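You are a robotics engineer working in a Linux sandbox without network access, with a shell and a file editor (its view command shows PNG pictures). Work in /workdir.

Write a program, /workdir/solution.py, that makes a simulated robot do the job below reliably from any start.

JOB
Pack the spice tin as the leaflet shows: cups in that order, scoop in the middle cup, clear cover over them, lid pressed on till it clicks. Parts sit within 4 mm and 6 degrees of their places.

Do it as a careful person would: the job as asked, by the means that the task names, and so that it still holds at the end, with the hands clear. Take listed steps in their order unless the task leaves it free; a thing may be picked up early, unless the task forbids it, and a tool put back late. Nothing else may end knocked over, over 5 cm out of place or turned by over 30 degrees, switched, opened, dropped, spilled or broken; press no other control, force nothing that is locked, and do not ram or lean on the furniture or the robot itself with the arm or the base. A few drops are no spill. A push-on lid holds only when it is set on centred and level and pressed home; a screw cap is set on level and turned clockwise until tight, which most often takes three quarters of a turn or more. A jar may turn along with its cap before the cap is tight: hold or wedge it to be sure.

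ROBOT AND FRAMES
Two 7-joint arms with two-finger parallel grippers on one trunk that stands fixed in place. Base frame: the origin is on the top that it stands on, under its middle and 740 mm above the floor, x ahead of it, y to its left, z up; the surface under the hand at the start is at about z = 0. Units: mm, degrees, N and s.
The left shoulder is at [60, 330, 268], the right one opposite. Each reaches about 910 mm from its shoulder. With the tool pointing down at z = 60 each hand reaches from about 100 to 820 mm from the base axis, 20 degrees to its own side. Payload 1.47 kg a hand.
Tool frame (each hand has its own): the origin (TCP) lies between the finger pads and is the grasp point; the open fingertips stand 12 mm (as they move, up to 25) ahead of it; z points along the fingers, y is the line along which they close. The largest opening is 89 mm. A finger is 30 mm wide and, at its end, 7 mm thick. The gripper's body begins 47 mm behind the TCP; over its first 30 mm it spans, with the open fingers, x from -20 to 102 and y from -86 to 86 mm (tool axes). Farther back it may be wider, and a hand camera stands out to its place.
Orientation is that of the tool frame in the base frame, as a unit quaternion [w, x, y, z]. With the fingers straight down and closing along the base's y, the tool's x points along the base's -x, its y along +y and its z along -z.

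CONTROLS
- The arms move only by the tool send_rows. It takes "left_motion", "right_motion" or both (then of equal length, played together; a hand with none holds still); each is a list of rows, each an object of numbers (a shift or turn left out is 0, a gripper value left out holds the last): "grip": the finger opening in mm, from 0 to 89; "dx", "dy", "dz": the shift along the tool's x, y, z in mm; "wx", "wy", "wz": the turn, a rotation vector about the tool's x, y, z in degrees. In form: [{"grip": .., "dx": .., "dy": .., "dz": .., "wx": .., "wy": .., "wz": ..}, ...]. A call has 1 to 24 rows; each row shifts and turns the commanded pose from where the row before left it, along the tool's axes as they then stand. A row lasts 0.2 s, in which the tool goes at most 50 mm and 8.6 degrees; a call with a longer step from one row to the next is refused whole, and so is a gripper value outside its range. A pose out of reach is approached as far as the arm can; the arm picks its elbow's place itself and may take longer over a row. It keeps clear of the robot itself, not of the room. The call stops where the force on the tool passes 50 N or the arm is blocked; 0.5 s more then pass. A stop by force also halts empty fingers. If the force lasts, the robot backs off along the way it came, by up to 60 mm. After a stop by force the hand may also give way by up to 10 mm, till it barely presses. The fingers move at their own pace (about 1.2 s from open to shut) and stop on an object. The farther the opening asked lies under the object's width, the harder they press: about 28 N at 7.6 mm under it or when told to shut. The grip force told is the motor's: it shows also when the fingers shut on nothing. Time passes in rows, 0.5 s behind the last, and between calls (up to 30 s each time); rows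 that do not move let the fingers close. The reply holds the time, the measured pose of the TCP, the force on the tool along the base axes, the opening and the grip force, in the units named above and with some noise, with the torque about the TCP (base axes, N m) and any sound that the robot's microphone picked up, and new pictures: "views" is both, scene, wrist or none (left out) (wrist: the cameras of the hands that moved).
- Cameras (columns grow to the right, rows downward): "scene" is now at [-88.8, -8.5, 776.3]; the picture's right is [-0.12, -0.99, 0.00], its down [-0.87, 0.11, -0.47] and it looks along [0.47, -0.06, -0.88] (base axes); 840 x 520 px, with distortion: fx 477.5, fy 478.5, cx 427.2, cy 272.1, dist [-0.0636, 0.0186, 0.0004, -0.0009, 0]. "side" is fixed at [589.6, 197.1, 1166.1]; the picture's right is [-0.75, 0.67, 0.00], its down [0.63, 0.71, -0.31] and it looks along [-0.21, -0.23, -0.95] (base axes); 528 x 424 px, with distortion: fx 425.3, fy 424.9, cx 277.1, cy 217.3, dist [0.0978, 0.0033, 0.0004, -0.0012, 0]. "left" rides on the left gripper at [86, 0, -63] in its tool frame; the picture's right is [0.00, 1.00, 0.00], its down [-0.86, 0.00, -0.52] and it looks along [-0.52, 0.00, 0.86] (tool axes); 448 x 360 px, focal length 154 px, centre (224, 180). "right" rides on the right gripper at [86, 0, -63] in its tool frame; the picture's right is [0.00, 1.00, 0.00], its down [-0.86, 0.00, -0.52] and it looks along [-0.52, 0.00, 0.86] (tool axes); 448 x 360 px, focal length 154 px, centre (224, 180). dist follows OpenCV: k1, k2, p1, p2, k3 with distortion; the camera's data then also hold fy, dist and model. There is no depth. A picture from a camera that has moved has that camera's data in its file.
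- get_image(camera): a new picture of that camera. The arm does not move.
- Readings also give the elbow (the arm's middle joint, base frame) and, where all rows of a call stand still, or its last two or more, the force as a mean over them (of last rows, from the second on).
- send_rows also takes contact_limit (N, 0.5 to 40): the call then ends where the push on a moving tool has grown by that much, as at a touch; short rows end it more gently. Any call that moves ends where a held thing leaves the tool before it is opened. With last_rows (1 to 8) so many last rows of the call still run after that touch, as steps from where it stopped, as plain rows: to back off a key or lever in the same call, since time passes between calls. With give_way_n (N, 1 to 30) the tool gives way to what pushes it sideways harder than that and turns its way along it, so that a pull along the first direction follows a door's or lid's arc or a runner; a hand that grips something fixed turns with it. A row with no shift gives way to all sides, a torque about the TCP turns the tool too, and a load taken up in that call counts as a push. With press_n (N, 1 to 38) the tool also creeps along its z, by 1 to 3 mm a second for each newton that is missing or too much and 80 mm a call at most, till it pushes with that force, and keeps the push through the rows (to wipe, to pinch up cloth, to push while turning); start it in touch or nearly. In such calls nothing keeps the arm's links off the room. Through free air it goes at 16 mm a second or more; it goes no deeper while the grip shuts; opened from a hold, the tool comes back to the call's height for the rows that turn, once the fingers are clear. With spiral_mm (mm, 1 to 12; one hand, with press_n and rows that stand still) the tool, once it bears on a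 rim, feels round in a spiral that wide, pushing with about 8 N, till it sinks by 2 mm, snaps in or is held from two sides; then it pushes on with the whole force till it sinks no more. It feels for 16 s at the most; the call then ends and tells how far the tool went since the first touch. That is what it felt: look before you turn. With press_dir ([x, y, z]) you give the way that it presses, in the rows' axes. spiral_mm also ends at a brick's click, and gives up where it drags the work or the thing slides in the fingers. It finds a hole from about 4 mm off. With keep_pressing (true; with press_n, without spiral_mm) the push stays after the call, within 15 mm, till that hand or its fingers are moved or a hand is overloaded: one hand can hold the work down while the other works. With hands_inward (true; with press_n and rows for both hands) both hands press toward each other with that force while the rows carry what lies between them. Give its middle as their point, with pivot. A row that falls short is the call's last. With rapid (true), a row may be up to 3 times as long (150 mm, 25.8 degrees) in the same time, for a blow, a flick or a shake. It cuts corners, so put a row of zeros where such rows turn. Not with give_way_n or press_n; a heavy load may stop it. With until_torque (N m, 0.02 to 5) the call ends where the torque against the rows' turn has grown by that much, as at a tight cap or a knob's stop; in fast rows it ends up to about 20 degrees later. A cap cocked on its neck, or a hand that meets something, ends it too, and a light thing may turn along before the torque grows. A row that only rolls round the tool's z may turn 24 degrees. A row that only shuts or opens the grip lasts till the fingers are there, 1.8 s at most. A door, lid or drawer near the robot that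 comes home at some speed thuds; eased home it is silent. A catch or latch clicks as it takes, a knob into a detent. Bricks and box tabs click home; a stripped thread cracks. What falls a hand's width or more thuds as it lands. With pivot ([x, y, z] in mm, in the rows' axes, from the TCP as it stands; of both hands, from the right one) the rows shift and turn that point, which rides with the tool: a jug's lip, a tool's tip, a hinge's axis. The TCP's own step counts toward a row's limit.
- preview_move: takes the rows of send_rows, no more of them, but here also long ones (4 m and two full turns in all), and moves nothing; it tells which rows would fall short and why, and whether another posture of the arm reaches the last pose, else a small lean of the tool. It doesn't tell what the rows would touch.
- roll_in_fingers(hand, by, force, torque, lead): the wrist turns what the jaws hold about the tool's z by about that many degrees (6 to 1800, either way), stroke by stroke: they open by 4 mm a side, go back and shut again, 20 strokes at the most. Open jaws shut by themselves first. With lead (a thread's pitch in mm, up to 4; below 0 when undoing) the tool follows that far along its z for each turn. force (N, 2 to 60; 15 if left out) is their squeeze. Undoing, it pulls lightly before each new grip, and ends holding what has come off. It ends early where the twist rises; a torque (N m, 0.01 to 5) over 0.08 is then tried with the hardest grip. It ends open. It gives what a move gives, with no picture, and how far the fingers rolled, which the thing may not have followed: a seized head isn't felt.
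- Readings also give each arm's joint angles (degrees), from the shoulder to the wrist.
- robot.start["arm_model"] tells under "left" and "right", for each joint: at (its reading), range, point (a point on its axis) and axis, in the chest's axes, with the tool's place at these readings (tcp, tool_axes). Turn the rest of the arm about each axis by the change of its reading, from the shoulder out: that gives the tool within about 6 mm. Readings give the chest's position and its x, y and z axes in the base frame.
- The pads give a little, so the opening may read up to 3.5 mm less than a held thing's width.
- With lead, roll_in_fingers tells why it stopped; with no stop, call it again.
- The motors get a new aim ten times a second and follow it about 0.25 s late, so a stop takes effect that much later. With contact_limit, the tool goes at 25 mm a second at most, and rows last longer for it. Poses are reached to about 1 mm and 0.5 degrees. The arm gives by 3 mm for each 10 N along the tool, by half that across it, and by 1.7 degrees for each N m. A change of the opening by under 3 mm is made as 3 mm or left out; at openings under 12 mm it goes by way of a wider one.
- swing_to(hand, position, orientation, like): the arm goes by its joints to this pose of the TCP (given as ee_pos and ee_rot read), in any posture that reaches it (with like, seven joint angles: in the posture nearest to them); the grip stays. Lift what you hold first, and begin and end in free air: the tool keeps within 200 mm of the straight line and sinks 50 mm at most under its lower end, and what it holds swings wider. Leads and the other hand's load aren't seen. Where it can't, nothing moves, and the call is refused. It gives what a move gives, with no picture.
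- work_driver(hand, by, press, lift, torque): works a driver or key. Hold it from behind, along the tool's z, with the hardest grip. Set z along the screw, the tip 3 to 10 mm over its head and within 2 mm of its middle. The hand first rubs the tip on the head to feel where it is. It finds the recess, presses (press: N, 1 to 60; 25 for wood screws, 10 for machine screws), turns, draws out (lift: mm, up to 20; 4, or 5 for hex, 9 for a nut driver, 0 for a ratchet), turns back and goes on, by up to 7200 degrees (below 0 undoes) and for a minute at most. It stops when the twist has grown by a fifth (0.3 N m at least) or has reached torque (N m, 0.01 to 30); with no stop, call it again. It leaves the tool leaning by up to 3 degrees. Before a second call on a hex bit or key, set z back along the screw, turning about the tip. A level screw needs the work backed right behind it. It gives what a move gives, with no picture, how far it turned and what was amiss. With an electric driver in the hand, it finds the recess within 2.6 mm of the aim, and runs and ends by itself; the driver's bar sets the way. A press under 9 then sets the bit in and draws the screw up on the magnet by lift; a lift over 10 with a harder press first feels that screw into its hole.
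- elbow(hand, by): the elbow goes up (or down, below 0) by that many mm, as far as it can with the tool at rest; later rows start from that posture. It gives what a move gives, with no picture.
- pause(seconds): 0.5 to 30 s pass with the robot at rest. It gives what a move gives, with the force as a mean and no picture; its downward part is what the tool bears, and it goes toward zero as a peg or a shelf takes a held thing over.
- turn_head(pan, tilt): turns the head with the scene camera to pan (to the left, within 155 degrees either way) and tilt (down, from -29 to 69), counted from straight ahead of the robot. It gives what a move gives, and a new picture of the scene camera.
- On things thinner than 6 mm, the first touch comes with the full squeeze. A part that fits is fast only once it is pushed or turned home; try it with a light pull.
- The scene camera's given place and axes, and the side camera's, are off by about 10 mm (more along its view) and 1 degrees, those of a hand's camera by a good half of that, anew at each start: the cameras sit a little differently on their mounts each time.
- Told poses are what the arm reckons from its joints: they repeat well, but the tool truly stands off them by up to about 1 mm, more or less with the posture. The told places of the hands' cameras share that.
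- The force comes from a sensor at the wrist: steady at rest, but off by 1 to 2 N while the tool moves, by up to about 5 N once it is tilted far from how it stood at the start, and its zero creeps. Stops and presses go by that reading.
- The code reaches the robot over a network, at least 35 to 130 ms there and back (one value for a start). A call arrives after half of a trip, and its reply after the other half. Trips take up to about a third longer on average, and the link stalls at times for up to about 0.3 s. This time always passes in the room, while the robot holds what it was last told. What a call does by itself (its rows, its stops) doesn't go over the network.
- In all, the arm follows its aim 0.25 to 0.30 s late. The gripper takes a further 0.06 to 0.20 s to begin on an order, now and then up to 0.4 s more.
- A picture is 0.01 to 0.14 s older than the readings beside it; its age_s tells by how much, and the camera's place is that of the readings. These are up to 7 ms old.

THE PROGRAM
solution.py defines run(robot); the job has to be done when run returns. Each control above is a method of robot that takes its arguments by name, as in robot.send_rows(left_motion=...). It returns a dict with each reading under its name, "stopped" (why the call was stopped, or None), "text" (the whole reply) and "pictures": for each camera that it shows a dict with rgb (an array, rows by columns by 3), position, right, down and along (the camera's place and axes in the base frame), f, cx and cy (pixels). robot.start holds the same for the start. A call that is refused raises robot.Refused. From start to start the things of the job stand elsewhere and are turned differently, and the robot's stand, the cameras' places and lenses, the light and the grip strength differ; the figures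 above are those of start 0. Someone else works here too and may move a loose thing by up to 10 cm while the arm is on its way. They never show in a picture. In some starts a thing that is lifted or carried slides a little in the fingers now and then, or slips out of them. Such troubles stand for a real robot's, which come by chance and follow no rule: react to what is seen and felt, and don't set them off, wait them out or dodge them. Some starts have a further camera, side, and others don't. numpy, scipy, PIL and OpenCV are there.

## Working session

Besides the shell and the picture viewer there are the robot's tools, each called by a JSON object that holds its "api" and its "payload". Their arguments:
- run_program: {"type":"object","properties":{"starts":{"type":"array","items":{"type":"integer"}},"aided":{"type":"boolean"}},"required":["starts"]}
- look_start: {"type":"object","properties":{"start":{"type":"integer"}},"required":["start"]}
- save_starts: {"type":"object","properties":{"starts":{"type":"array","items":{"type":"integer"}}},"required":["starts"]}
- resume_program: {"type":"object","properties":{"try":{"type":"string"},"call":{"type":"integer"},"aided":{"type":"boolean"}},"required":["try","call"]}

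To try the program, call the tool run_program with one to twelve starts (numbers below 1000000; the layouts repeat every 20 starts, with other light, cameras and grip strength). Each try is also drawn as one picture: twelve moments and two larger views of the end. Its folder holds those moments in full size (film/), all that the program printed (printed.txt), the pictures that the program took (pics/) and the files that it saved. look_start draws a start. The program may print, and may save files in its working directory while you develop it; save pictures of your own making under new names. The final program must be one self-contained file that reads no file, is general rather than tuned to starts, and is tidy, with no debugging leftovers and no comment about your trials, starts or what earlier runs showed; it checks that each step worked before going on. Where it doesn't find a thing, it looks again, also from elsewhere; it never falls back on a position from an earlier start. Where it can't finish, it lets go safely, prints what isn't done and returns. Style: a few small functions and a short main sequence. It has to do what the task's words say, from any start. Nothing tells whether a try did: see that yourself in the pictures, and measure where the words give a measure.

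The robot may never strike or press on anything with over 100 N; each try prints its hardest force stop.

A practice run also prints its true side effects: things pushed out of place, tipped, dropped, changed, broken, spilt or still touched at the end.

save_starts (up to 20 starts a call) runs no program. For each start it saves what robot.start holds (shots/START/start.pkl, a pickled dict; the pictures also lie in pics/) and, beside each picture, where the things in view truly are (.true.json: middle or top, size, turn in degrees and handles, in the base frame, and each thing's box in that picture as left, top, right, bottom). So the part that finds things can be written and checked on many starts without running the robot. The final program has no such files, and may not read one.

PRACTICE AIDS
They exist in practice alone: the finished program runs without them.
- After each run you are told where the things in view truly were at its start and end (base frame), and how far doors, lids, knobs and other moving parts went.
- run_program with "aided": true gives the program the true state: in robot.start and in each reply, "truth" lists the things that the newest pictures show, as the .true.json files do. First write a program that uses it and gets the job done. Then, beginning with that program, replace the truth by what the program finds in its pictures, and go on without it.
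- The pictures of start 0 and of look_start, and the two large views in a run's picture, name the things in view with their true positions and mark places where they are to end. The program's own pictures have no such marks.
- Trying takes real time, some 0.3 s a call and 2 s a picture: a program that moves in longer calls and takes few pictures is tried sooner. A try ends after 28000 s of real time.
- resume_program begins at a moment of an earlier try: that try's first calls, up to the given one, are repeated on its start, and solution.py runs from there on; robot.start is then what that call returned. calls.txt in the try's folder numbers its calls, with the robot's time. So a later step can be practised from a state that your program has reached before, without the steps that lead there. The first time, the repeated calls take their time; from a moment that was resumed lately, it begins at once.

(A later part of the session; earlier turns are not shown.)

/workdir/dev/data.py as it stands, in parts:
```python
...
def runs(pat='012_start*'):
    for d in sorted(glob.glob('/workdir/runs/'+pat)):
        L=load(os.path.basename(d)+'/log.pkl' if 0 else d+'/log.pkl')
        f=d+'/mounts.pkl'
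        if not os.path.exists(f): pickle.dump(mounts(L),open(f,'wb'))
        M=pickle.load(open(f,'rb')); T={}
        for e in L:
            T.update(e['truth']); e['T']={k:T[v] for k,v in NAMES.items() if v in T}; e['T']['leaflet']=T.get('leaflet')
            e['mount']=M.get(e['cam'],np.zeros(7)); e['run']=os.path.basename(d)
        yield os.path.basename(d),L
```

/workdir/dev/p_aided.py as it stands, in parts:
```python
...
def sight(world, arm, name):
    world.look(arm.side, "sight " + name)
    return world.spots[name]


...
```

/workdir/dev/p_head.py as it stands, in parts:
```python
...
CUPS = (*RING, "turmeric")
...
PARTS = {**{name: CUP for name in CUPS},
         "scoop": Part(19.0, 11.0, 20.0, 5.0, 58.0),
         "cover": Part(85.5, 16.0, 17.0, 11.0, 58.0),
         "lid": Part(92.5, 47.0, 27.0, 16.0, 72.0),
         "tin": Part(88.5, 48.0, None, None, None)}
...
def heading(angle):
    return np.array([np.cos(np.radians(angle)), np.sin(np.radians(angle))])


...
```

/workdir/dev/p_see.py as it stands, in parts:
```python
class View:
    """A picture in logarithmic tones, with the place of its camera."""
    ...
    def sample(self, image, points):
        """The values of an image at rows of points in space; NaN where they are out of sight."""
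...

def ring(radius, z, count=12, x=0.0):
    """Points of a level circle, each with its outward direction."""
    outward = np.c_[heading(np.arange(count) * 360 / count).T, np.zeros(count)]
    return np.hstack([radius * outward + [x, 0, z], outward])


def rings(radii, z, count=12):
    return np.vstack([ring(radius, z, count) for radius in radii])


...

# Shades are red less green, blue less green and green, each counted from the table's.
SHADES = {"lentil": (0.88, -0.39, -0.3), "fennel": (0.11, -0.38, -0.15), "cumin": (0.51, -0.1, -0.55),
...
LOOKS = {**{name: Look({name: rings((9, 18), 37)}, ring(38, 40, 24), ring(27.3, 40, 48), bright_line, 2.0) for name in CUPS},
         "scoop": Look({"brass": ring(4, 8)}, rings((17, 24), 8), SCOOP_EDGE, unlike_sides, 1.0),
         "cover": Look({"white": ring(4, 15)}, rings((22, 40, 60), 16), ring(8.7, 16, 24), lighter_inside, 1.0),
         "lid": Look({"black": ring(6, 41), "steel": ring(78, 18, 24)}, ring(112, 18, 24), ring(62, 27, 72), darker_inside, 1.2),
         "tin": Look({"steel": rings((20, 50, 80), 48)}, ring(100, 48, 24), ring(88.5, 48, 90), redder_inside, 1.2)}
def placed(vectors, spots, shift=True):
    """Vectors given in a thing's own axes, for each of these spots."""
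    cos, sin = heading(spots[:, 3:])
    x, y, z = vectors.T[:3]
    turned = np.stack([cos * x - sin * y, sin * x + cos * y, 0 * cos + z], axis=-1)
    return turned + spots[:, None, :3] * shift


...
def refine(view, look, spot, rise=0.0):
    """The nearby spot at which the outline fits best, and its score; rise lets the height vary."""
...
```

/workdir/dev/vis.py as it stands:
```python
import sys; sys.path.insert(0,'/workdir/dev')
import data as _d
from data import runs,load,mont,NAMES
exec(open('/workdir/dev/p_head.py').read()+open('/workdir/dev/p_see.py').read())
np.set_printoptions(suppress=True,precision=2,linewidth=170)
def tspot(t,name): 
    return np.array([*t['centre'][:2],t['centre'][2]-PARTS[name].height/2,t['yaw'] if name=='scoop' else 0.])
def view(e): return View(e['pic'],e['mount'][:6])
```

```bash
cd /workdir/dev; cat > s4.py <<'EOF'
from vis import *
E=[]
for r,L in runs():
    E+=[e for e in L if e['tag'].split()[-1:] in(['lid'],['cover'],['scoop']) and e['tag'].split()[0] in('sight','held','check','lifted')]
def ev(name,look,tags):
    o=[]
    for e in E:
        if e['tag'] not in tags: continue
        v=e.setdefault('v',None) or view(e); e['v']=v
        s=tspot(e['T'][name],name); a,sc=refine(v,look,s)
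        yaw=Rotation.from_quat(np.roll(e['state'][e['cam']+'_ee_rot'],-1)).as_euler('ZYX',degrees=True)[0]; d=a-s
        o.append([d[:2]@heading(yaw),d[:2]@heading(yaw+90),d[3],sc])
    o=np.array(o); return np.r_[o.mean(0),o.std(0)[:3]]
for z in(25,26,27):
  for R in (62,63,64,65,66): print('lid',z,R,ev('lid',LOOKS['lid']._replace(edge=ring(R,z,72)),('sight lid','held lid','check lid')))
for z in(14,15,16):
  for R in (8.3,8.7,9.1): print('cover',z,R,ev('cover',LOOKS['cover']._replace(edge=ring(R,z,24)),('sight cover','check cover','held lid')))
import collections
C=collections.defaultdict(list)
for e in E:
    k,n=e['tag'].split()
    if k not in('sight','lifted'): continue
    v=e.get('v') or view(e); s=tspot(e['T'][n],n)
    for shade,pts in ({'bowl':ring(6,9,x=-9),'handle':ring(2,10,x=10)} if n=='scoop' else LOOKS[n].patches).items():
        C[k,n,shade].append(np.nanmedian(v.sample(v.shades,placed(pts,s[None]))[0],axis=0))
for k in sorted(C): print(k,np.median(C[k],0),np.min(C[k],0),np.max(C[k],0))
EOF
python s4.py
```

```text
lid 25 62 [ 1.17 -0.52  0.    0.23  2.5   1.97  0.  ]
lid 25 63 [ 2.14 -0.69  0.    0.31  1.2   1.87  0.  ]
lid 25 64 [1.59 0.15 0.   0.45 1.26 1.3  0.  ]
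lid 25 65 [0.75 0.39 0.   0.62 1.11 0.86 0.  ]
lid 25 66 [0.02 0.47 0.   0.67 1.07 0.86 0.  ]
lid 26 62 [ 0.99 -0.66  0.    0.26  2.3   1.74  0.  ]
lid 26 63 [ 1.67 -0.44  0.    0.37  1.66  1.97  0.  ]
lid 26 64 [1.74 0.22 0.   0.55 1.12 0.99 0.  ]
lid 26 65 [0.99 0.47 0.   0.67 1.18 0.82 0.  ]
lid 26 66 [0.41 0.62 0.   0.64 1.07 0.73 0.  ]
lid 27 62 [ 1.3  -1.65  0.    0.28  1.74  1.73  0.  ]
lid 27 63 [ 2.09 -0.71  0.    0.43  1.3   1.33  0.  ]
lid 27 64 [1.85 0.42 0.   0.62 1.22 0.82 0.  ]
lid 27 65 [1.2  0.53 0.   0.67 1.07 0.75 0.  ]
lid 27 66 [1.04 0.96 0.   0.55 1.04 0.72 0.  ]
cover 14 8.3 [0.49 0.53 0.   0.78 0.75 0.82 0.  ]
cover 14 8.7 [0.49 0.51 0.   0.79 0.75 0.87 0.  ]
cover 14 9.1 [0.54 0.43 0.   0.77 0.78 0.81 0.  ]
cover 15 8.3 [1.1  0.54 0.   0.78 0.75 0.83 0.  ]
cover 15 8.7 [1.11 0.49 0.   0.79 0.76 0.88 0.  ]
cover 15 9.1 [1.14 0.45 0.   0.76 0.77 0.8  0.  ]
cover 16 8.3 [1.69 0.51 0.   0.78 0.74 0.83 0.  ]
cover 16 8.7 [1.7  0.44 0.   0.78 0.75 0.85 0.  ]
cover 16 9.1 [1.73 0.44 0.   0.75 0.76 0.8  0.  ]
('lifted', 'cover', 'white') [ 0.26  0.12 -0.46] [ 0.23  0.1  -0.52] [ 0.27  0.14 -0.15]
('lifted', 'lid', 'black') [ 0.25  0.2  -0.18] [ 0.23  0.2  -0.36] [ 0.26  0.22 -0.13]
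('lifted', 'lid', 'steel') [0.25 0.1  0.3 ] [0.25 0.09 0.22] [0.26 0.11 0.34]
('lifted', 'scoop', 'bowl') [ 0.77 -1.23 -1.31] [ 0.7  -1.43 -1.52] [ 0.87 -1.15 -1.02]
('lifted', 'scoop', 'handle') [ 0.26 -0.21  0.74] [ 0.24 -1.05 -0.32] [0.55 0.25 0.8 ]
('sight', 'cover', 'white') [0.26 0.13 0.61] [0.26 0.12 0.53] [0.28 0.15 0.68]
('sight', 'lid', 'black') [ 0.26  0.2  -0.45] [ 0.24  0.18 -0.6 ] [ 0.27  0.22 -0.18]
('sight', 'lid', 'steel') [0.26 0.11 0.29] [0.25 0.1  0.22] [0.27 0.12 0.31]
('sight', 'scoop', 'bowl') [ 0.69 -1.16 -0.8 ] [ 0.55 -1.57 -1.49] [ 0.92 -0.87 -0.2 ]
('sight', 'scoop', 'handle') [ 0.47 -0.79  0.11] [ 0.24 -0.97 -0.16] [0.54 0.15 0.85]
```

```bash
cd /workdir/dev; python - <<'EOF'
s=open('p_see.py').read()
i=s.index('# Shades are')
s=s[:i]+'''# A shade is red less green, blue less green and green, each counted from the table's, and its spread.
SHADES = {"lentil": (0.88, -0.39, -0.3, 0.2), "fennel": (0.11, -0.38, -0.15, 0.16), "cumin": (0.51, -0.1, -0.55, 0.16),
          "urad": (0.3, 0.11, 0.3, 0.14), "mustard": (0.34, 0.2, -0.95, 0.16), "chilli": (1.14, 0.05, -0.8, 0.22),
          "turmeric": (0.57, -0.86, 0.0, 0.22), "brass": (0.64, -1.0, -0.5, 0.45), "steel": (0.28, 0.11, 0.3, 0.17),
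          "white": (0.26, 0.13, 0.6, 0.15), "black": (0.27, 0.2, -0.6, 0.17), "table": (0.02, 0.02, -0.05, 0.2)}
SCOOP_EDGE = np.vstack([ring(10, 9.5, 24)[2:-1], [(28, y, 9.5, 1, 0, 0) for y in (-2, 0, 2)],
                        [(x, s * 3.8, 9.5, 0, s, 0) for x in np.arange(13, 27, 1.2) for s in (-1, 1)]])

# patches: shades on the thing; around: where bare table shows; edge, contrast, gap: its sharpest outline
Look = namedtuple("Look", "patches around edge contrast gap")
LOOKS = {**{name: Look({name: rings((9, 19), 37)}, ring(36, 40, 24), ring(27.3, 39.2, 48), bright_line, 2.0) for name in CUPS},
         "scoop": Look({"brass": ring(5, 8)}, rings((17, 24), 8), SCOOP_EDGE, unlike_sides, 1.0),
         "cover": Look({"white": ring(4, 14)}, rings((22, 40, 60), 16), ring(8.6, 14.5, 24), lighter_inside, 1.0),
         "lid": Look({"black": ring(7, 38), "steel": ring(78, 18, 24)}, ring(112, 18, 24), ring(65.7, 25, 72), darker_inside, 1.2),
         "tin": Look({"steel": ring(82, 48, 24)}, ring(98, 48, 24), ring(88.5, 48, 90), redder_inside, 1.2)}


def placed(vectors, spots, shift=True):
    """Vectors given in a thing's own axes, for each of these spots."""
    cos, sin = heading(spots[:, 3:])
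    x, y, z = vectors.T[:3]
    turned = np.stack([cos * x - sin * y, sin * x + cos * y, 0 * cos + z], axis=-1)
    return turned + spots[:, None, :3] * shift


def in_batches(score, spots):
    return np.concatenate([score(batch) for batch in np.array_split(spots, len(spots) // 4000 + 1)])


def shade_score(view, patches, spots):
    """From 0 to 1: how well the patches have their shades if the thing is at these spots."""
    total = np.ones(len(spots))
    for shade, points in patches.items():
        *mean, spread = SHADES[shade]
        likeness = np.exp(-(((view.shades - np.float32(mean)) / np.float32([spread, spread, 4 * spread])) ** 2).sum(axis=-1))
        left = total > 0.03
        if left.any():
            total[left] *= in_batches(lambda some: np.nan_to_num(view.sample(likeness, placed(points, some))).mean(axis=1), spots[left])
    return total


def edge_score(view, look, spots):
    """From 0 to 1: how much of the outline shows if the thing is at these spots."""
    def score(some):
        points, outward = placed(look.edge, some), placed(look.edge[:, 3:], some, False)
        contrast = look.contrast(*(view.sample(view.tones, points + k * look.gap * outward) for k in (-1, 0, 1)))
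        contrast = np.nan_to_num(contrast)
        return (contrast / (np.abs(contrast) + 0.15)).mean(axis=1)
    return in_batches(score, spots)


def grid(reach, step):
    """Offsets in x, y, z and yaw, out to these reaches."""
    axes = [s * np.arange(-int(r / s + 0.01), int(r / s + 0.01) + 1) for r, s in zip(reach, step)]
    return np.stack(np.meshgrid(*axes), axis=-1).reshape(-1, 4)


def spots_near(view, look, spot, reach, step):
    """Spots round about this one; those at other heights lie along the line of sight."""
    sight_line = np.append(spot[:3] + [0, 0, look.edge[0, 2]] - view.position, 0)
    offsets = grid(reach, step)
    return spot + offsets * [1, 1, 0, 1] + offsets[:, 2:3] * sight_line / sight_line[2]


def refine(view, look, spot, rise=False):
    """The nearby spot at which the outline fits best, and its score."""
    reach = np.array([2, 2, 4.8 * rise, 12 * (look.edge is SCOOP_EDGE)])
    for size in (1, 0.35, 0.12):
        spots = spots_near(view, look, spot, size * reach, size * np.array([0.5, 0.5, 1.2, 3]))
        scores = edge_score(view, look, spots)
        spot = spots[scores.argmax()]
    return spot, scores.max()


def locate(view, name, spot, reach, rise=0):
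    """The exact spot of a thing that a hand's camera sees within reach of this one, and its score."""
    look = LOOKS[name]
    spots = spots_near(view, look, spot, (reach, reach, rise, 0), (1.5, 1.5, 4, 1))
    spots = spots[shade_score(view, look.patches, spots) > 0.15]
    if name == "scoop":
        spots = (spots[:, None] + grid((0, 0, 0, 180), (1, 1, 1, 10))).reshape(-1, 4)
    if not len(spots):
        return spot, 0
    return refine(view, look, spots[edge_score(view, look, spots).argmax()], rise > 0)


TABLE = np.array([350, 0, 0, 0]) + grid((320, 850, 0, 0), (4, 4, 1, 1))


def glimpse(view, name, spots=TABLE):
    """The spot at which a thing most likely stands on the bare table, and its score."""
    look = LOOKS[name]
    scores = shade_score(view, {**look.patches, "table": look.around}, spots)
    return spots[scores.argmax()], scores.max()
'''
s=s.replace('''def ring(radius, z, count=12, x=0.0):''','def ring(radius, z, count=12):').replace('[x, 0, z], outward','[0, 0, z], outward')
open('p_see.py','w').write(s)
v=open('vis.py').read()
v=v.replace("return np.array([*t['centre'][:2],","return np.array([*(t['centre'][:2]-(9*heading(t['yaw']) if name=='scoop' else 0*heading(0))),")
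open('vis.py','w').write(v)
EOF
cat > s5.py <<'EOF'
from vis import *
import collections,time
G=collections.defaultdict(list);B=collections.defaultdict(list);t0=time.time();n=0
for r,L in runs('0[01][782]_*'):
    E=[e for e in L if e['tag']=='survey']; T=E[-1]['T']; miss=[]
    for name in PARTS:
        res=[]
        for e in E:
            v=e.setdefault('v',None) or View(e['pic']); e['v']=v
            s,sc=glimpse(v,name); n+=1; d=np.linalg.norm((s-tspot(T[name],name))[:2])
            (G if d<45 else B)[name,e['cam']=='scene'].append((sc,d)); res.append((sc,d,e['cam'],s))
        b=max(res,key=lambda r:r[0])
        if b[1]>30 or b[0]<0.35: miss.append((name,round(b[0],2),round(b[1]),b[2],b[3][:2],[round(r[0],2) for r in res if r[1]<45]))
    print(r,miss)
print((time.time()-t0)/n)
for k in sorted(G):
    g=np.array(G[k]); b=np.array(B[k] or [[0,0]]); print(k,'good',len(g),np.percentile(g[:,0],[0,20,50]),'err',np.percentile(g[:,1],[50,100]),'bad',len(B[k]),np.sort(b[:,0])[::-1][:3])
EOF
python s5.py
```

```text
Traceback (most recent call last):
  File "/workdir/dev/s5.py", line 4, in <module>
    for r,L in runs('0[01][782]_*'):
               ~~~~^^^^^^^^^^^^^^^^
  File "/workdir/dev/data.py", line 22, in runs
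    L=load(os.path.basename(d)+'/log.pkl' if 0 else d+'/log.pkl')
  File "/workdir/dev/logs.py", line 4, in load
    L=pickle.load(open(f,'rb'))
                  ~~~~^^^^^^^^
FileNotFoundError: [Errno 2] No such file or directory: '/workdir/runs/002_start1/log.pkl'
```

```bash
cd /workdir/dev; sed -i "s|    for d in sorted(glob.glob('/workdir/runs/'+pat)):|    for d in sorted(glob.glob('/workdir/runs/'+pat)):\n        if not os.path.exists(d+'/log.pkl'): continue|" data.py; python s5.py
```

```text
007_start1 [('tin', np.float64(0.83), 427, 'scene', array([ 462, -336]), [np.float64(0.65), np.float64(0.69)])]
008_start1 [('tin', np.float64(0.82), 427, 'scene', array([ 462, -336]), [np.float64(0.66), np.float64(0.68)])]
008_start12 [('tin', np.float64(0.87), 361, 'scene', array([ 366, -352]), [np.float64(0.69), np.float64(0.56)])]
008_start18 [('tin', np.float64(0.75), 445, 'right', array([ 358, -464]), [np.float64(0.65), np.float64(0.56)])]
008_start3 [('tin', np.float64(0.7), 342, 'scene', array([ 362, -328]), [np.float64(0.61), np.float64(0.7)])]
008_start7 [('tin', np.float64(0.81), 406, 'scene', array([ 490, -292]), [np.float64(0.64), np.float64(0.68)])]
008_start9 [('tin', np.float64(0.84), 367, 'scene', array([ 362, -316]), [np.float64(0.67), np.float64(0.62)])]
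012_start20 [('tin', np.float64(0.73), 362, 'scene', array([ 398, -436]), [np.float64(0.68)])]
012_start21 [('lid', np.float64(0.51), 40, 'scene', array([ 526, -380]), [np.float64(0.51), np.float64(0.41)]), ('tin', np.float64(0.75), 454, 'scene', array([ 494, -356]), [np.float64(0.71), np.float64(0.62)])]
012_start22 [('tin', np.float64(0.83), 469, 'scene', array([ 362, -268]), [np.float64(0.64)])]
012_start23 [('tin', np.float64(0.77), 316, 'scene', array([ 334, -308]), [np.float64(0.58)])]
012_start24 [('tin', np.float64(0.87), 454, 'scene', array([ 462, -340]), [np.float64(0.67), np.float64(0.59)])]
012_start25 [('tin', np.float64(0.75), 461, 'right', array([ 286, -344]), [np.float64(0.68), np.float64(0.65)])]
012_start26 [('tin', np.float64(0.81), 333, 'scene', array([ 478, -284]), [np.float64(0.69), np.float64(0.59)])]
012_start27 [('tin', np.float64(0.87), 393, 'scene', array([ 454, -292]), [np.float64(0.71), np.float64(0.67)])]
012_start28 [('tin', np.float64(0.79), 435, 'scene', array([ 406, -296]), [np.float64(0.65), np.float64(0.67)])]
012_start29 [('tin', np.float64(0.86), 389, 'scene', array([ 390, -336]), [np.float64(0.64)])]
0.0910091459644882
('chilli', False) good 28 [0.   0.03 0.38] err [13.89 34.13] bad 6 [0.03 0.02 0.01]
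('chilli', True) good 13 [0.59 0.73 0.74] err [10.44 27.86] bad 4 [0.02 0.02 0.01]
('cover', False) good 22 [0.51 0.59 0.8 ] err [ 8.6  32.25] bad 12 [0.59 0.57 0.57]
('cover', True) good 14 [0.52 0.65 0.7 ] err [17.37 39.  ] bad 3 [0.56 0.55 0.5 ]
('cumin', False) good 30 [0.2  0.29 0.42] err [10.53 31.91] bad 4 [0.27 0.19 0.17]
('cumin', True) good 17 [0.59 0.66 0.73] err [13.   28.46] bad 0 [0]
('fennel', False) good 31 [0.03 0.11 0.43] err [15.26 25.18] bad 3 [0.09 0.08 0.04]
('fennel', True) good 17 [0.57 0.65 0.69] err [14.32 26.4 ] bad 0 [0]
('lentil', False) good 31 [0.02 0.07 0.25] err [12.21 39.46] bad 3 [0.03 0.03 0.02]
('lentil', True) good 11 [0.06 0.64 0.72] err [13.   26.42] bad 6 [0.03 0.03 0.03]
('lid', False) good 28 [0.22 0.26 0.36] err [12.1  40.45] bad 6 [0.22 0.21 0.2 ]
('lid', True) good 17 [0.34 0.43 0.49] err [16.16 39.62] bad 0 [0]
('mustard', False) good 30 [0.31 0.37 0.45] err [11.53 37.48] bad 4 [0.38 0.36 0.35]
('mustard', True) good 16 [0.62 0.69 0.73] err [11.66 25.3 ] bad 1 [0.25]
('scoop', False) good 14 [0.07 0.14 0.19] err [11.46 23.94] bad 20 [0.23 0.23 0.22]
('scoop', True) good 17 [0.45 0.52 0.6 ] err [14.11 24.46] bad 0 [0]
('tin', False) good 28 [0.56 0.61 0.66] err [12.92 32.28] bad 6 [0.8  0.75 0.75]
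('tin', True) good 2 [0.65 0.66 0.67] err [7.34 8.6 ] bad 15 [0.87 0.87 0.87]
('turmeric', False) good 33 [0.   0.04 0.12] err [13.   39.12] bad 1 [0.03]
('turmeric', True) good 17 [0.4  0.64 0.65] err [13.04 24.6 ] bad 0 [0]
('urad', False) good 31 [0.52 0.59 0.65] err [12.81 37.01] bad 3 [0.51 0.47 0.46]
('urad', True) good 16 [0.65 0.78 0.79] err [10.77 26.08] bad 1 [0.42]
```

```bash
cd /workdir/dev; mkdir -p old; cp p_*.py old/; rm p_aided.py
cat > p_head.py <<'EOF'
"""Pack the spice tin as its leaflet shows.

A spot (x, y, z, yaw) tells where a thing is: the middle of its foot, for the scoop that of its
bowl and the heading of its handle. A pose (x, y, z, yaw, lean) tells where a hand is: yaw is the
heading of its camera side, counted on past 180 degrees as the wrist winds, and lean dips that side.
"""
from collections import namedtuple

import cv2
import numpy as np
from scipy.optimize import least_squares
from scipy.spatial.transform import Rotation

RING = {"lentil": -60, "fennel": -120, "cumin": 180, "urad": 120, "mustard": 60, "chilli": 0}
RING_RADIUS = 57.5
CUPS = (*RING, "turmeric")
ORDER = (*CUPS, "scoop", "cover", "lid")

# seat and carry: the height of the foot when packed and on the way
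Part = namedtuple("Part", "radius height seat carry")
CUP = Part(28.0, 40.0, 4.0, 58.0)
PARTS = {**dict.fromkeys(CUPS, CUP), "scoop": Part(29.0, 11.0, 30.0, 58.0), "cover": Part(85.5, 16.0, 44.0, 58.0),
         "lid": Part(92.5, 47.0, 39.5, 72.0), "tin": Part(88.5, 48.0, 0.0, 0.0)}

# The fingertips go along the thing's heading, aside between the fingers and up from its spot.
Grip = namedtuple("Grip", "width opening release along aside up")
GRIPS = {**dict.fromkeys(CUPS, Grip(55.5, 71, 7, 0, 0, 32)), "scoop": Grip(19.6, 36, 3.2, 9, 0, 6),
         "cover": Grip(17.2, 34, 10, 0, 0, 6.5), "lid": Grip(27.5, 44, 14, 0, 0, 32)}
SPARE_GRIPS = {**dict.fromkeys(CUPS, Grip(7, 18, 10, 0, 25, 30)), "scoop": Grip(19.6, 62, 12, 0, 0, 6)}


class Trouble(Exception):
    """A step did not work out."""


def heading(angle):
    return np.array([np.cos(np.radians(angle)), np.sin(np.radians(angle))])


def bearing(vector):
    return np.degrees(np.arctan2(vector[1], vector[0]))


def wrap(angle):
    return (angle + 180) % 360 - 180


def apart(one, other):
    return np.linalg.norm(one[..., :2] - other[..., :2], axis=-1)
EOF
python - <<'EOF'
s=open('p_see.py').read()
i=s.index('# patches: shades on'); j=s.index('def placed')
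s=s[:i]+'''# patches: shades on the thing; around: where bare table shows; edge, contrast, gap: its sharpest outline;
# enough: the score that the outline has to reach
Look = namedtuple("Look", "patches around edge contrast gap enough")
LOOKS = {**{name: Look({name: rings((9, 19), 37)}, ring(36, 40, 24), ring(27.3, 39.2, 48), bright_line, 2.0, 0.4)
            for name in CUPS},
         "scoop": Look({"brass": ring(5, 8)}, rings((17, 24), 8), SCOOP_EDGE, unlike_sides, 1.0, 0.55),
         "cover": Look({"white": ring(4, 14)}, rings((17, 23), 14), ring(8.6, 14.5, 24), lighter_inside, 1.0, 0.6),
         "lid": Look({"steel": ring(78, 18, 24)}, rings((45, 112), 20), ring(65.7, 25, 72), darker_inside, 1.2, 0.4),
         "tin": Look({"steel": rings((20, 50, 80), 48)}, ring(98, 48, 24), ring(88.5, 48, 90), redder_inside, 1.2, 0.22)}
LEAFLET = {"white": np.array([(z / 2, y, z) for z in (5, 16) for y in np.linspace(-195, 195, 14)]
                             + [(z / 2, y, z) for z in (10, 25, 40, 55) for y in (-204, -196, 196, 204)]),
           "table": np.array([(x, y, 0) for x in (-4, -14) for y in np.linspace(-195, 195, 14)]
                             + [(z / 2, y, z) for z in (10, 25, 40, 55) for y in (-226, -216, 216, 226)])}


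'''+s[j:]
s=s.replace('spots) > 0.15]','spots) > 0.08]')
s=s.replace('''    if not len(spots):
        return spot, 0
    return refine(view, look, spots[edge_score(view, look, spots).argmax()], rise > 0)''','''    if not len(spots):
        return spot, 0
    return refine(view, look, spots[edge_score(view, look, spots).argmax()], rise > 0)''')
s+='''

def find_leaflet(views, spot, reach, step):
    """The middle of the leaflet's front edge and the way it faces."""
    spots = spot + grid(reach, step)
    scores = sum(shade_score(view, {shade: points}, spots) for view in views for shade, points in LEAFLET.items())
    return spots[scores.argmax()]
'''
open('p_see.py','w').write(s)
t=open('s5.py').read()
t=t.replace("    print(r,miss)","""    l=T['leaflet']; lt=np.array([*(np.array(l['centre'][:2])-96*heading(l['yaw']+90)),0,l['yaw']+90])
    a=find_leaflet([E[0]['v']],np.array([520.,0,0,0]),(120,400,0,15),(6,8,1,3)); C=[view(e) for e in L if e['tag']=='calib']
    b=find_leaflet(C,a,(30,40,0,4),(2,3,1,.8)) if C else a
    print(r,a-lt,b-lt,[(m[0],float(m[1]),*m[2:4],np.array(m[5])) for m in miss])""")
t=t.replace("v=e.setdefault('v',None) or View(e['pic'])","v=e.setdefault('v',None) or view(e)")
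open('s5.py','w').write(t)
EOF
python s5.py | grep -v -E "chilli', |cumin', |fennel', |lentil', |turmeric', |mustard', "
```

```text
007_start1 [ 0.99 -8.32  0.   -1.  ] [-1.01 -2.32  0.    0.6 ] []
008_start1 [ 0.99 -8.32  0.   -1.  ] [ 0.99 -8.32  0.   -1.  ] []
008_start12 [ 4.99 -8.32  0.   -1.  ] [ 4.99 -8.32  0.   -1.  ] []
008_start18 [-5.01  0.68  0.   -1.  ] [-5.01  0.68  0.   -1.  ] []
008_start3 [ 22.87 -11.02   0.     0.  ] [ 22.87 -11.02   0.     0.  ] []
008_start7 [13. 12.  0.  0.] [13. 12.  0.  0.] []
008_start9 [-17.01  13.68   0.    -1.  ] [-17.01  13.68   0.    -1.  ] []
012_start20 [-8.18 17.02  0.    0.  ] [-0.18  5.02  0.   -0.8 ] []
012_start21 [ 18.99 -16.32   0.     2.  ] [-3.01 -1.32  0.   -0.4 ] [('lid', 0.56, 40, 'scene', array([0.56, 0.55]))]
012_start22 [ 14.99 -10.68   0.     1.  ] [-1.01 13.32  0.    1.  ] []
012_start23 [-13.13  -3.02   0.     0.  ] [-1.13 -3.02  0.   -0.8 ] []
012_start24 [ 0.28  5.7   0.   -1.  ] [-5.72 -0.3   0.   -1.  ] []
012_start25 [-14.   3.   0.   0.] [ 0.  -3.   0.   0.8] []
012_start26 [24.94 -8.65  0.   -2.  ] [ 0.94  0.35  0.   -0.4 ] []
012_start27 [-23.  12.   0.   0.] [-1.   0.   0.   0.8] []
012_start28 [11.99  1.68  0.   -1.  ] [-2.01 -1.32  0.   -0.2 ] []
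012_start29 [12.99 -2.32  0.    2.  ] [-3.01  0.68  0.    1.2 ] []
0.1172078658765225
('cover', False) good 18 [0.41 0.73 0.76] err [ 3.38 16.12] bad 16 [0.46 0.45 0.45]
('cover', True) good 15 [0.54 0.59 0.63] err [14.87 39.  ] bad 2 [0.46 0.46]
('lid', False) good 22 [0.37 0.43 0.53] err [ 8.21 35.36] bad 12 [0.45 0.44 0.44]
('lid', True) good 17 [0.47 0.56 0.58] err [18.   40.22] bad 0 [0]
('scoop', False) good 15 [0.07 0.13 0.17] err [ 9.51 41.45] bad 19 [0.23 0.22 0.22]
('scoop', True) good 17 [0.45 0.52 0.6 ] err [14.11 24.46] bad 0 [0]
('tin', False) good 34 [0.57 0.64 0.67] err [ 9.04 28.64] bad 0 [0]
('tin', True) good 17 [0.62 0.68 0.7 ] err [14.  22.2] bad 0 [0]
('urad', False) good 31 [0.51 0.59 0.65] err [ 7.07 37.01] bad 3 [0.51 0.47 0.46]
('urad', True) good 16 [0.65 0.78 0.79] err [10.77 26.08] bad 1 [0.42]
```

```bash
cd /workdir; ls; ls dev dev/old; cat dev/p_head.py
```

```text
dev
pics
runs
shots
solution.py
start0
view
dev:
common.py
data.py
lib0.py
logs.py
mont.py
old
p_arm.py
p_debug.py
p_head.py
p_plan.py
p_see.py
p_task.py
s1.py
s2.py
s3.py
s4.py
s5.py
t_end.py
t_lid.py
t_slip.py
v0.py
vis.py

dev/old:
p_aided.py
p_arm.py
p_debug.py
p_head.py
p_plan.py
p_see.py
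p_task.py
"""Pack the spice tin as its leaflet shows.

A spot (x, y, z, yaw) tells where a thing is: the middle of its foot, for the scoop that of its
bowl and the heading of its handle. A pose (x, y, z, yaw, lean) tells where a hand is: yaw is the
heading of its camera side, counted on past 180 degrees as the wrist winds, and lean dips that side.
"""
from collections import namedtuple

import cv2
import numpy as np
from scipy.optimize import least_squares
from scipy.spatial.transform import Rotation

RING = {"lentil": -60, "fennel": -120, "cumin": 180, "urad": 120, "mustard": 60, "chilli": 0}
RING_RADIUS = 57.5
CUPS = (*RING, "turmeric")
ORDER = (*CUPS, "scoop", "cover", "lid")

# seat and carry: the height of the foot when packed and on the way
Part = namedtuple("Part", "radius height seat carry")
CUP = Part(28.0, 40.0, 4.0, 58.0)
PARTS = {**dict.fromkeys(CUPS, CUP), "scoop": Part(29.0, 11.0, 30.0, 58.0), "cover": Part(85.5, 16.0, 44.0, 58.0),
         "lid": Part(92.5, 47.0, 39.5, 72.0), "tin": Part(88.5, 48.0, 0.0, 0.0)}

# The fingertips go along the thing's heading, aside between the fingers and up from its spot.
Grip = namedtuple("Grip", "width opening release along aside up")
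GRIPS = {**dict.fromkeys(CUPS, Grip(55.5, 71, 7, 0, 0, 32)), "scoop": Grip(19.6, 36, 3.2, 9, 0, 6),
         "cover": Grip(17.2, 34, 10, 0, 0, 6.5), "lid": Grip(27.5, 44, 14, 0, 0, 32)}
SPARE_GRIPS = {**dict.fromkeys(CUPS, Grip(7, 18, 10, 0, 25, 30)), "scoop": Grip(19.6, 62, 12, 0, 0, 6)}


class Trouble(Exception):
    """A step did not work out."""


def heading(angle):
    return np.array([np.cos(np.radians(angle)), np.sin(np.radians(angle))])


def bearing(vector):
    return np.degrees(np.arctan2(vector[1], vector[0]))


def wrap(angle):
    return (angle + 180) % 360 - 180


def apart(one, other):
    return np.linalg.norm(one[..., :2] - other[..., :2], axis=-1)
```

```bash
cd /workdir; cat dev/p_see.py
```

```text
class View:
    """A picture in logarithmic tones, with the place of its camera."""

    def __init__(self, picture, mount=np.zeros(6)):
        self.picture = picture
        self.tones = np.log(picture["rgb"].astype(np.float32) + 6)
        self.set_mount(mount)
        red, green, blue = np.moveaxis(self.tones, -1, 0)
        shades = np.stack([red - green, blue - green, green], axis=-1)
        table = shades[green - np.maximum(red, blue) > 0.12]
        self.shades = shades - (np.median(table, axis=0) if len(table) else 0)

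    def set_mount(self, mount):
        """Correct the told camera by a shift and a turn in its own axes."""
        axes = np.array([self.picture[key] for key in ("right", "down", "along")]).T
        self.position = self.picture["position"] + axes @ mount[:3]
        self.axes = axes @ Rotation.from_rotvec(mount[3:], degrees=True).as_matrix()
        return self

    def sample(self, image, points):
        """The values of an image at rows of points in space; NaN where they are out of sight."""
        p = self.picture
        local = ((points - self.position) @ self.axes).astype(np.float32)
        x, y = (local[..., k] / np.maximum(local[..., 2], 1) for k in (0, 1))
        square = np.minimum(x * x + y * y, 4)
        stretch = p["f"] * (1 + square * (p["dist"][0] + square * p["dist"][1])) if "dist" in p else p["f"]
        u, v = np.float32(x * stretch + p["cx"]), np.float32(y * stretch + p["cy"])
        return cv2.remap(image, u, v, cv2.INTER_LINEAR, borderValue=[np.nan] * 3)


def ring(radius, z, count=12):
    """Points of a level circle, each with its outward direction."""
    outward = np.c_[heading(np.arange(count) * 360 / count).T, np.zeros(count)]
    return np.hstack([radius * outward + [0, 0, z], outward])


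def rings(radii, z, count=12):
    return np.vstack([ring(radius, z, count) for radius in radii])


def bright_line(inner, on, outer):
    return (on - (inner + outer) / 2).mean(axis=-1)


def redder_inside(inner, on, outer):
    return (inner - outer) @ np.float32([1, -1, 0])


def lighter_inside(inner, on, outer):
    return (inner - outer).mean(axis=-1)


def darker_inside(inner, on, outer):
    return (outer - inner).mean(axis=-1)


def unlike_sides(inner, on, outer):
    return np.linalg.norm(inner - outer, axis=-1) / 2


# A shade is red less green, blue less green and green, each counted from the table's, and its spread.
SHADES = {"lentil": (0.88, -0.39, -0.3, 0.2), "fennel": (0.11, -0.38, -0.15, 0.16), "cumin": (0.51, -0.1, -0.55, 0.16),
          "urad": (0.3, 0.11, 0.3, 0.14), "mustard": (0.34, 0.2, -0.95, 0.16), "chilli": (1.14, 0.05, -0.8, 0.22),
          "turmeric": (0.57, -0.86, 0.0, 0.22), "brass": (0.64, -1.0, -0.5, 0.45), "steel": (0.28, 0.11, 0.3, 0.17),
          "white": (0.26, 0.13, 0.6, 0.15), "black": (0.27, 0.2, -0.6, 0.17), "table": (0.02, 0.02, -0.05, 0.2)}
SCOOP_EDGE = np.vstack([ring(10, 9.5, 24)[2:-1], [(28, y, 9.5, 1, 0, 0) for y in (-2, 0, 2)],
                        [(x, s * 3.8, 9.5, 0, s, 0) for x in np.arange(13, 27, 1.2) for s in (-1, 1)]])

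# patches: shades on the thing; around: where bare table shows; edge, contrast, gap: its sharpest outline;
# enough: the score that the outline has to reach
Look = namedtuple("Look", "patches around edge contrast gap enough")
LOOKS = {**{name: Look({name: rings((9, 19), 37)}, ring(36, 40, 24), ring(27.3, 39.2, 48), bright_line, 2.0, 0.4)
            for name in CUPS},
         "scoop": Look({"brass": ring(5, 8)}, rings((17, 24), 8), SCOOP_EDGE, unlike_sides, 1.0, 0.55),
         "cover": Look({"white": ring(4, 14)}, rings((17, 23), 14), ring(8.6, 14.5, 24), lighter_inside, 1.0, 0.6),
         "lid": Look({"steel": ring(78, 18, 24)}, rings((45, 112), 20), ring(65.7, 25, 72), darker_inside, 1.2, 0.4),
         "tin": Look({"steel": rings((20, 50, 80), 48)}, ring(98, 48, 24), ring(88.5, 48, 90), redder_inside, 1.2, 0.22)}
LEAFLET = {"white": np.array([(z / 2, y, z) for z in (5, 16) for y in np.linspace(-195, 195, 14)]
                             + [(z / 2, y, z) for z in (10, 25, 40, 55) for y in (-204, -196, 196, 204)]),
           "table": np.array([(x, y, 0) for x in (-4, -14) for y in np.linspace(-195, 195, 14)]
                             + [(z / 2, y, z) for z in (10, 25, 40, 55) for y in (-226, -216, 216, 226)])}


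def placed(vectors, spots, shift=True):
    """Vectors given in a thing's own axes, for each of these spots."""
    cos, sin = heading(spots[:, 3:])
    x, y, z = vectors.T[:3]
    turned = np.stack([cos * x - sin * y, sin * x + cos * y, 0 * cos + z], axis=-1)
    return turned + spots[:, None, :3] * shift


def in_batches(score, spots):
    return np.concatenate([score(batch) for batch in np.array_split(spots, len(spots) // 4000 + 1)])


def shade_score(view, patches, spots):
    """From 0 to 1: how well the patches have their shades if the thing is at these spots."""
    total = np.ones(len(spots))
    for shade, points in patches.items():
        *mean, spread = SHADES[shade]
        likeness = np.exp(-(((view.shades - np.float32(mean)) / np.float32([spread, spread, 4 * spread])) ** 2).sum(axis=-1))
        left = total > 0.03
        if left.any():
            total[left] *= in_batches(lambda some: np.nan_to_num(view.sample(likeness, placed(points, some))).mean(axis=1), spots[left])
    return total


def edge_score(view, look, spots):
    """From 0 to 1: how much of the outline shows if the thing is at these spots."""
    def score(some):
        points, outward = placed(look.edge, some), placed(look.edge[:, 3:], some, False)
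        contrast = look.contrast(*(view.sample(view.tones, points + k * look.gap * outward) for k in (-1, 0, 1)))
        contrast = np.nan_to_num(contrast)
        return (contrast / (np.abs(contrast) + 0.15)).mean(axis=1)
    return in_batches(score, spots)


def grid(reach, step):
    """Offsets in x, y, z and yaw, out to these reaches."""
    axes = [s * np.arange(-int(r / s + 0.01), int(r / s + 0.01) + 1) for r, s in zip(reach, step)]
    return np.stack(np.meshgrid(*axes), axis=-1).reshape(-1, 4)


def spots_near(view, look, spot, reach, step):
    """Spots round about this one; those at other heights lie along the line of sight."""
    sight_line = np.append(spot[:3] + [0, 0, look.edge[0, 2]] - view.position, 0)
    offsets = grid(reach, step)
    return spot + offsets * [1, 1, 0, 1] + offsets[:, 2:3] * sight_line / sight_line[2]


def refine(view, look, spot, rise=False):
    """The nearby spot at which the outline fits best, and its score."""
    reach = np.array([2, 2, 4.8 * rise, 12 * (look.edge is SCOOP_EDGE)])
    for size in (1, 0.35, 0.12):
        spots = spots_near(view, look, spot, size * reach, size * np.array([0.5, 0.5, 1.2, 3]))
        scores = edge_score(view, look, spots)
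        spot = spots[scores.argmax()]
    return spot, scores.max()


def locate(view, name, spot, reach, rise=0):
    """The exact spot of a thing that a hand's camera sees within reach of this one, and its score."""
    look = LOOKS[name]
    spots = spots_near(view, look, spot, (reach, reach, rise, 0), (1.5, 1.5, 4, 1))
    spots = spots[shade_score(view, look.patches, spots) > 0.08]
    if name == "scoop":
        spots = (spots[:, None] + grid((0, 0, 0, 180), (1, 1, 1, 10))).reshape(-1, 4)
    if not len(spots):
        return spot, 0
    return refine(view, look, spots[edge_score(view, look, spots).argmax()], rise > 0)


TABLE = np.array([350, 0, 0, 0]) + grid((320, 850, 0, 0), (4, 4, 1, 1))


def glimpse(view, name, spots=TABLE):
    """The spot at which a thing most likely stands on the bare table, and its score."""
    look = LOOKS[name]
    scores = shade_score(view, {**look.patches, "table": look.around}, spots)
    return spots[scores.argmax()], scores.max()


def find_leaflet(views, spot, reach, step):
    """The middle of the leaflet's front edge and the way it faces."""
    spots = spot + grid(reach, step)
    scores = sum(shade_score(view, {shade: points}, spots) for view in views for shade, points in LEAFLET.items())
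    return spots[scores.argmax()]
```

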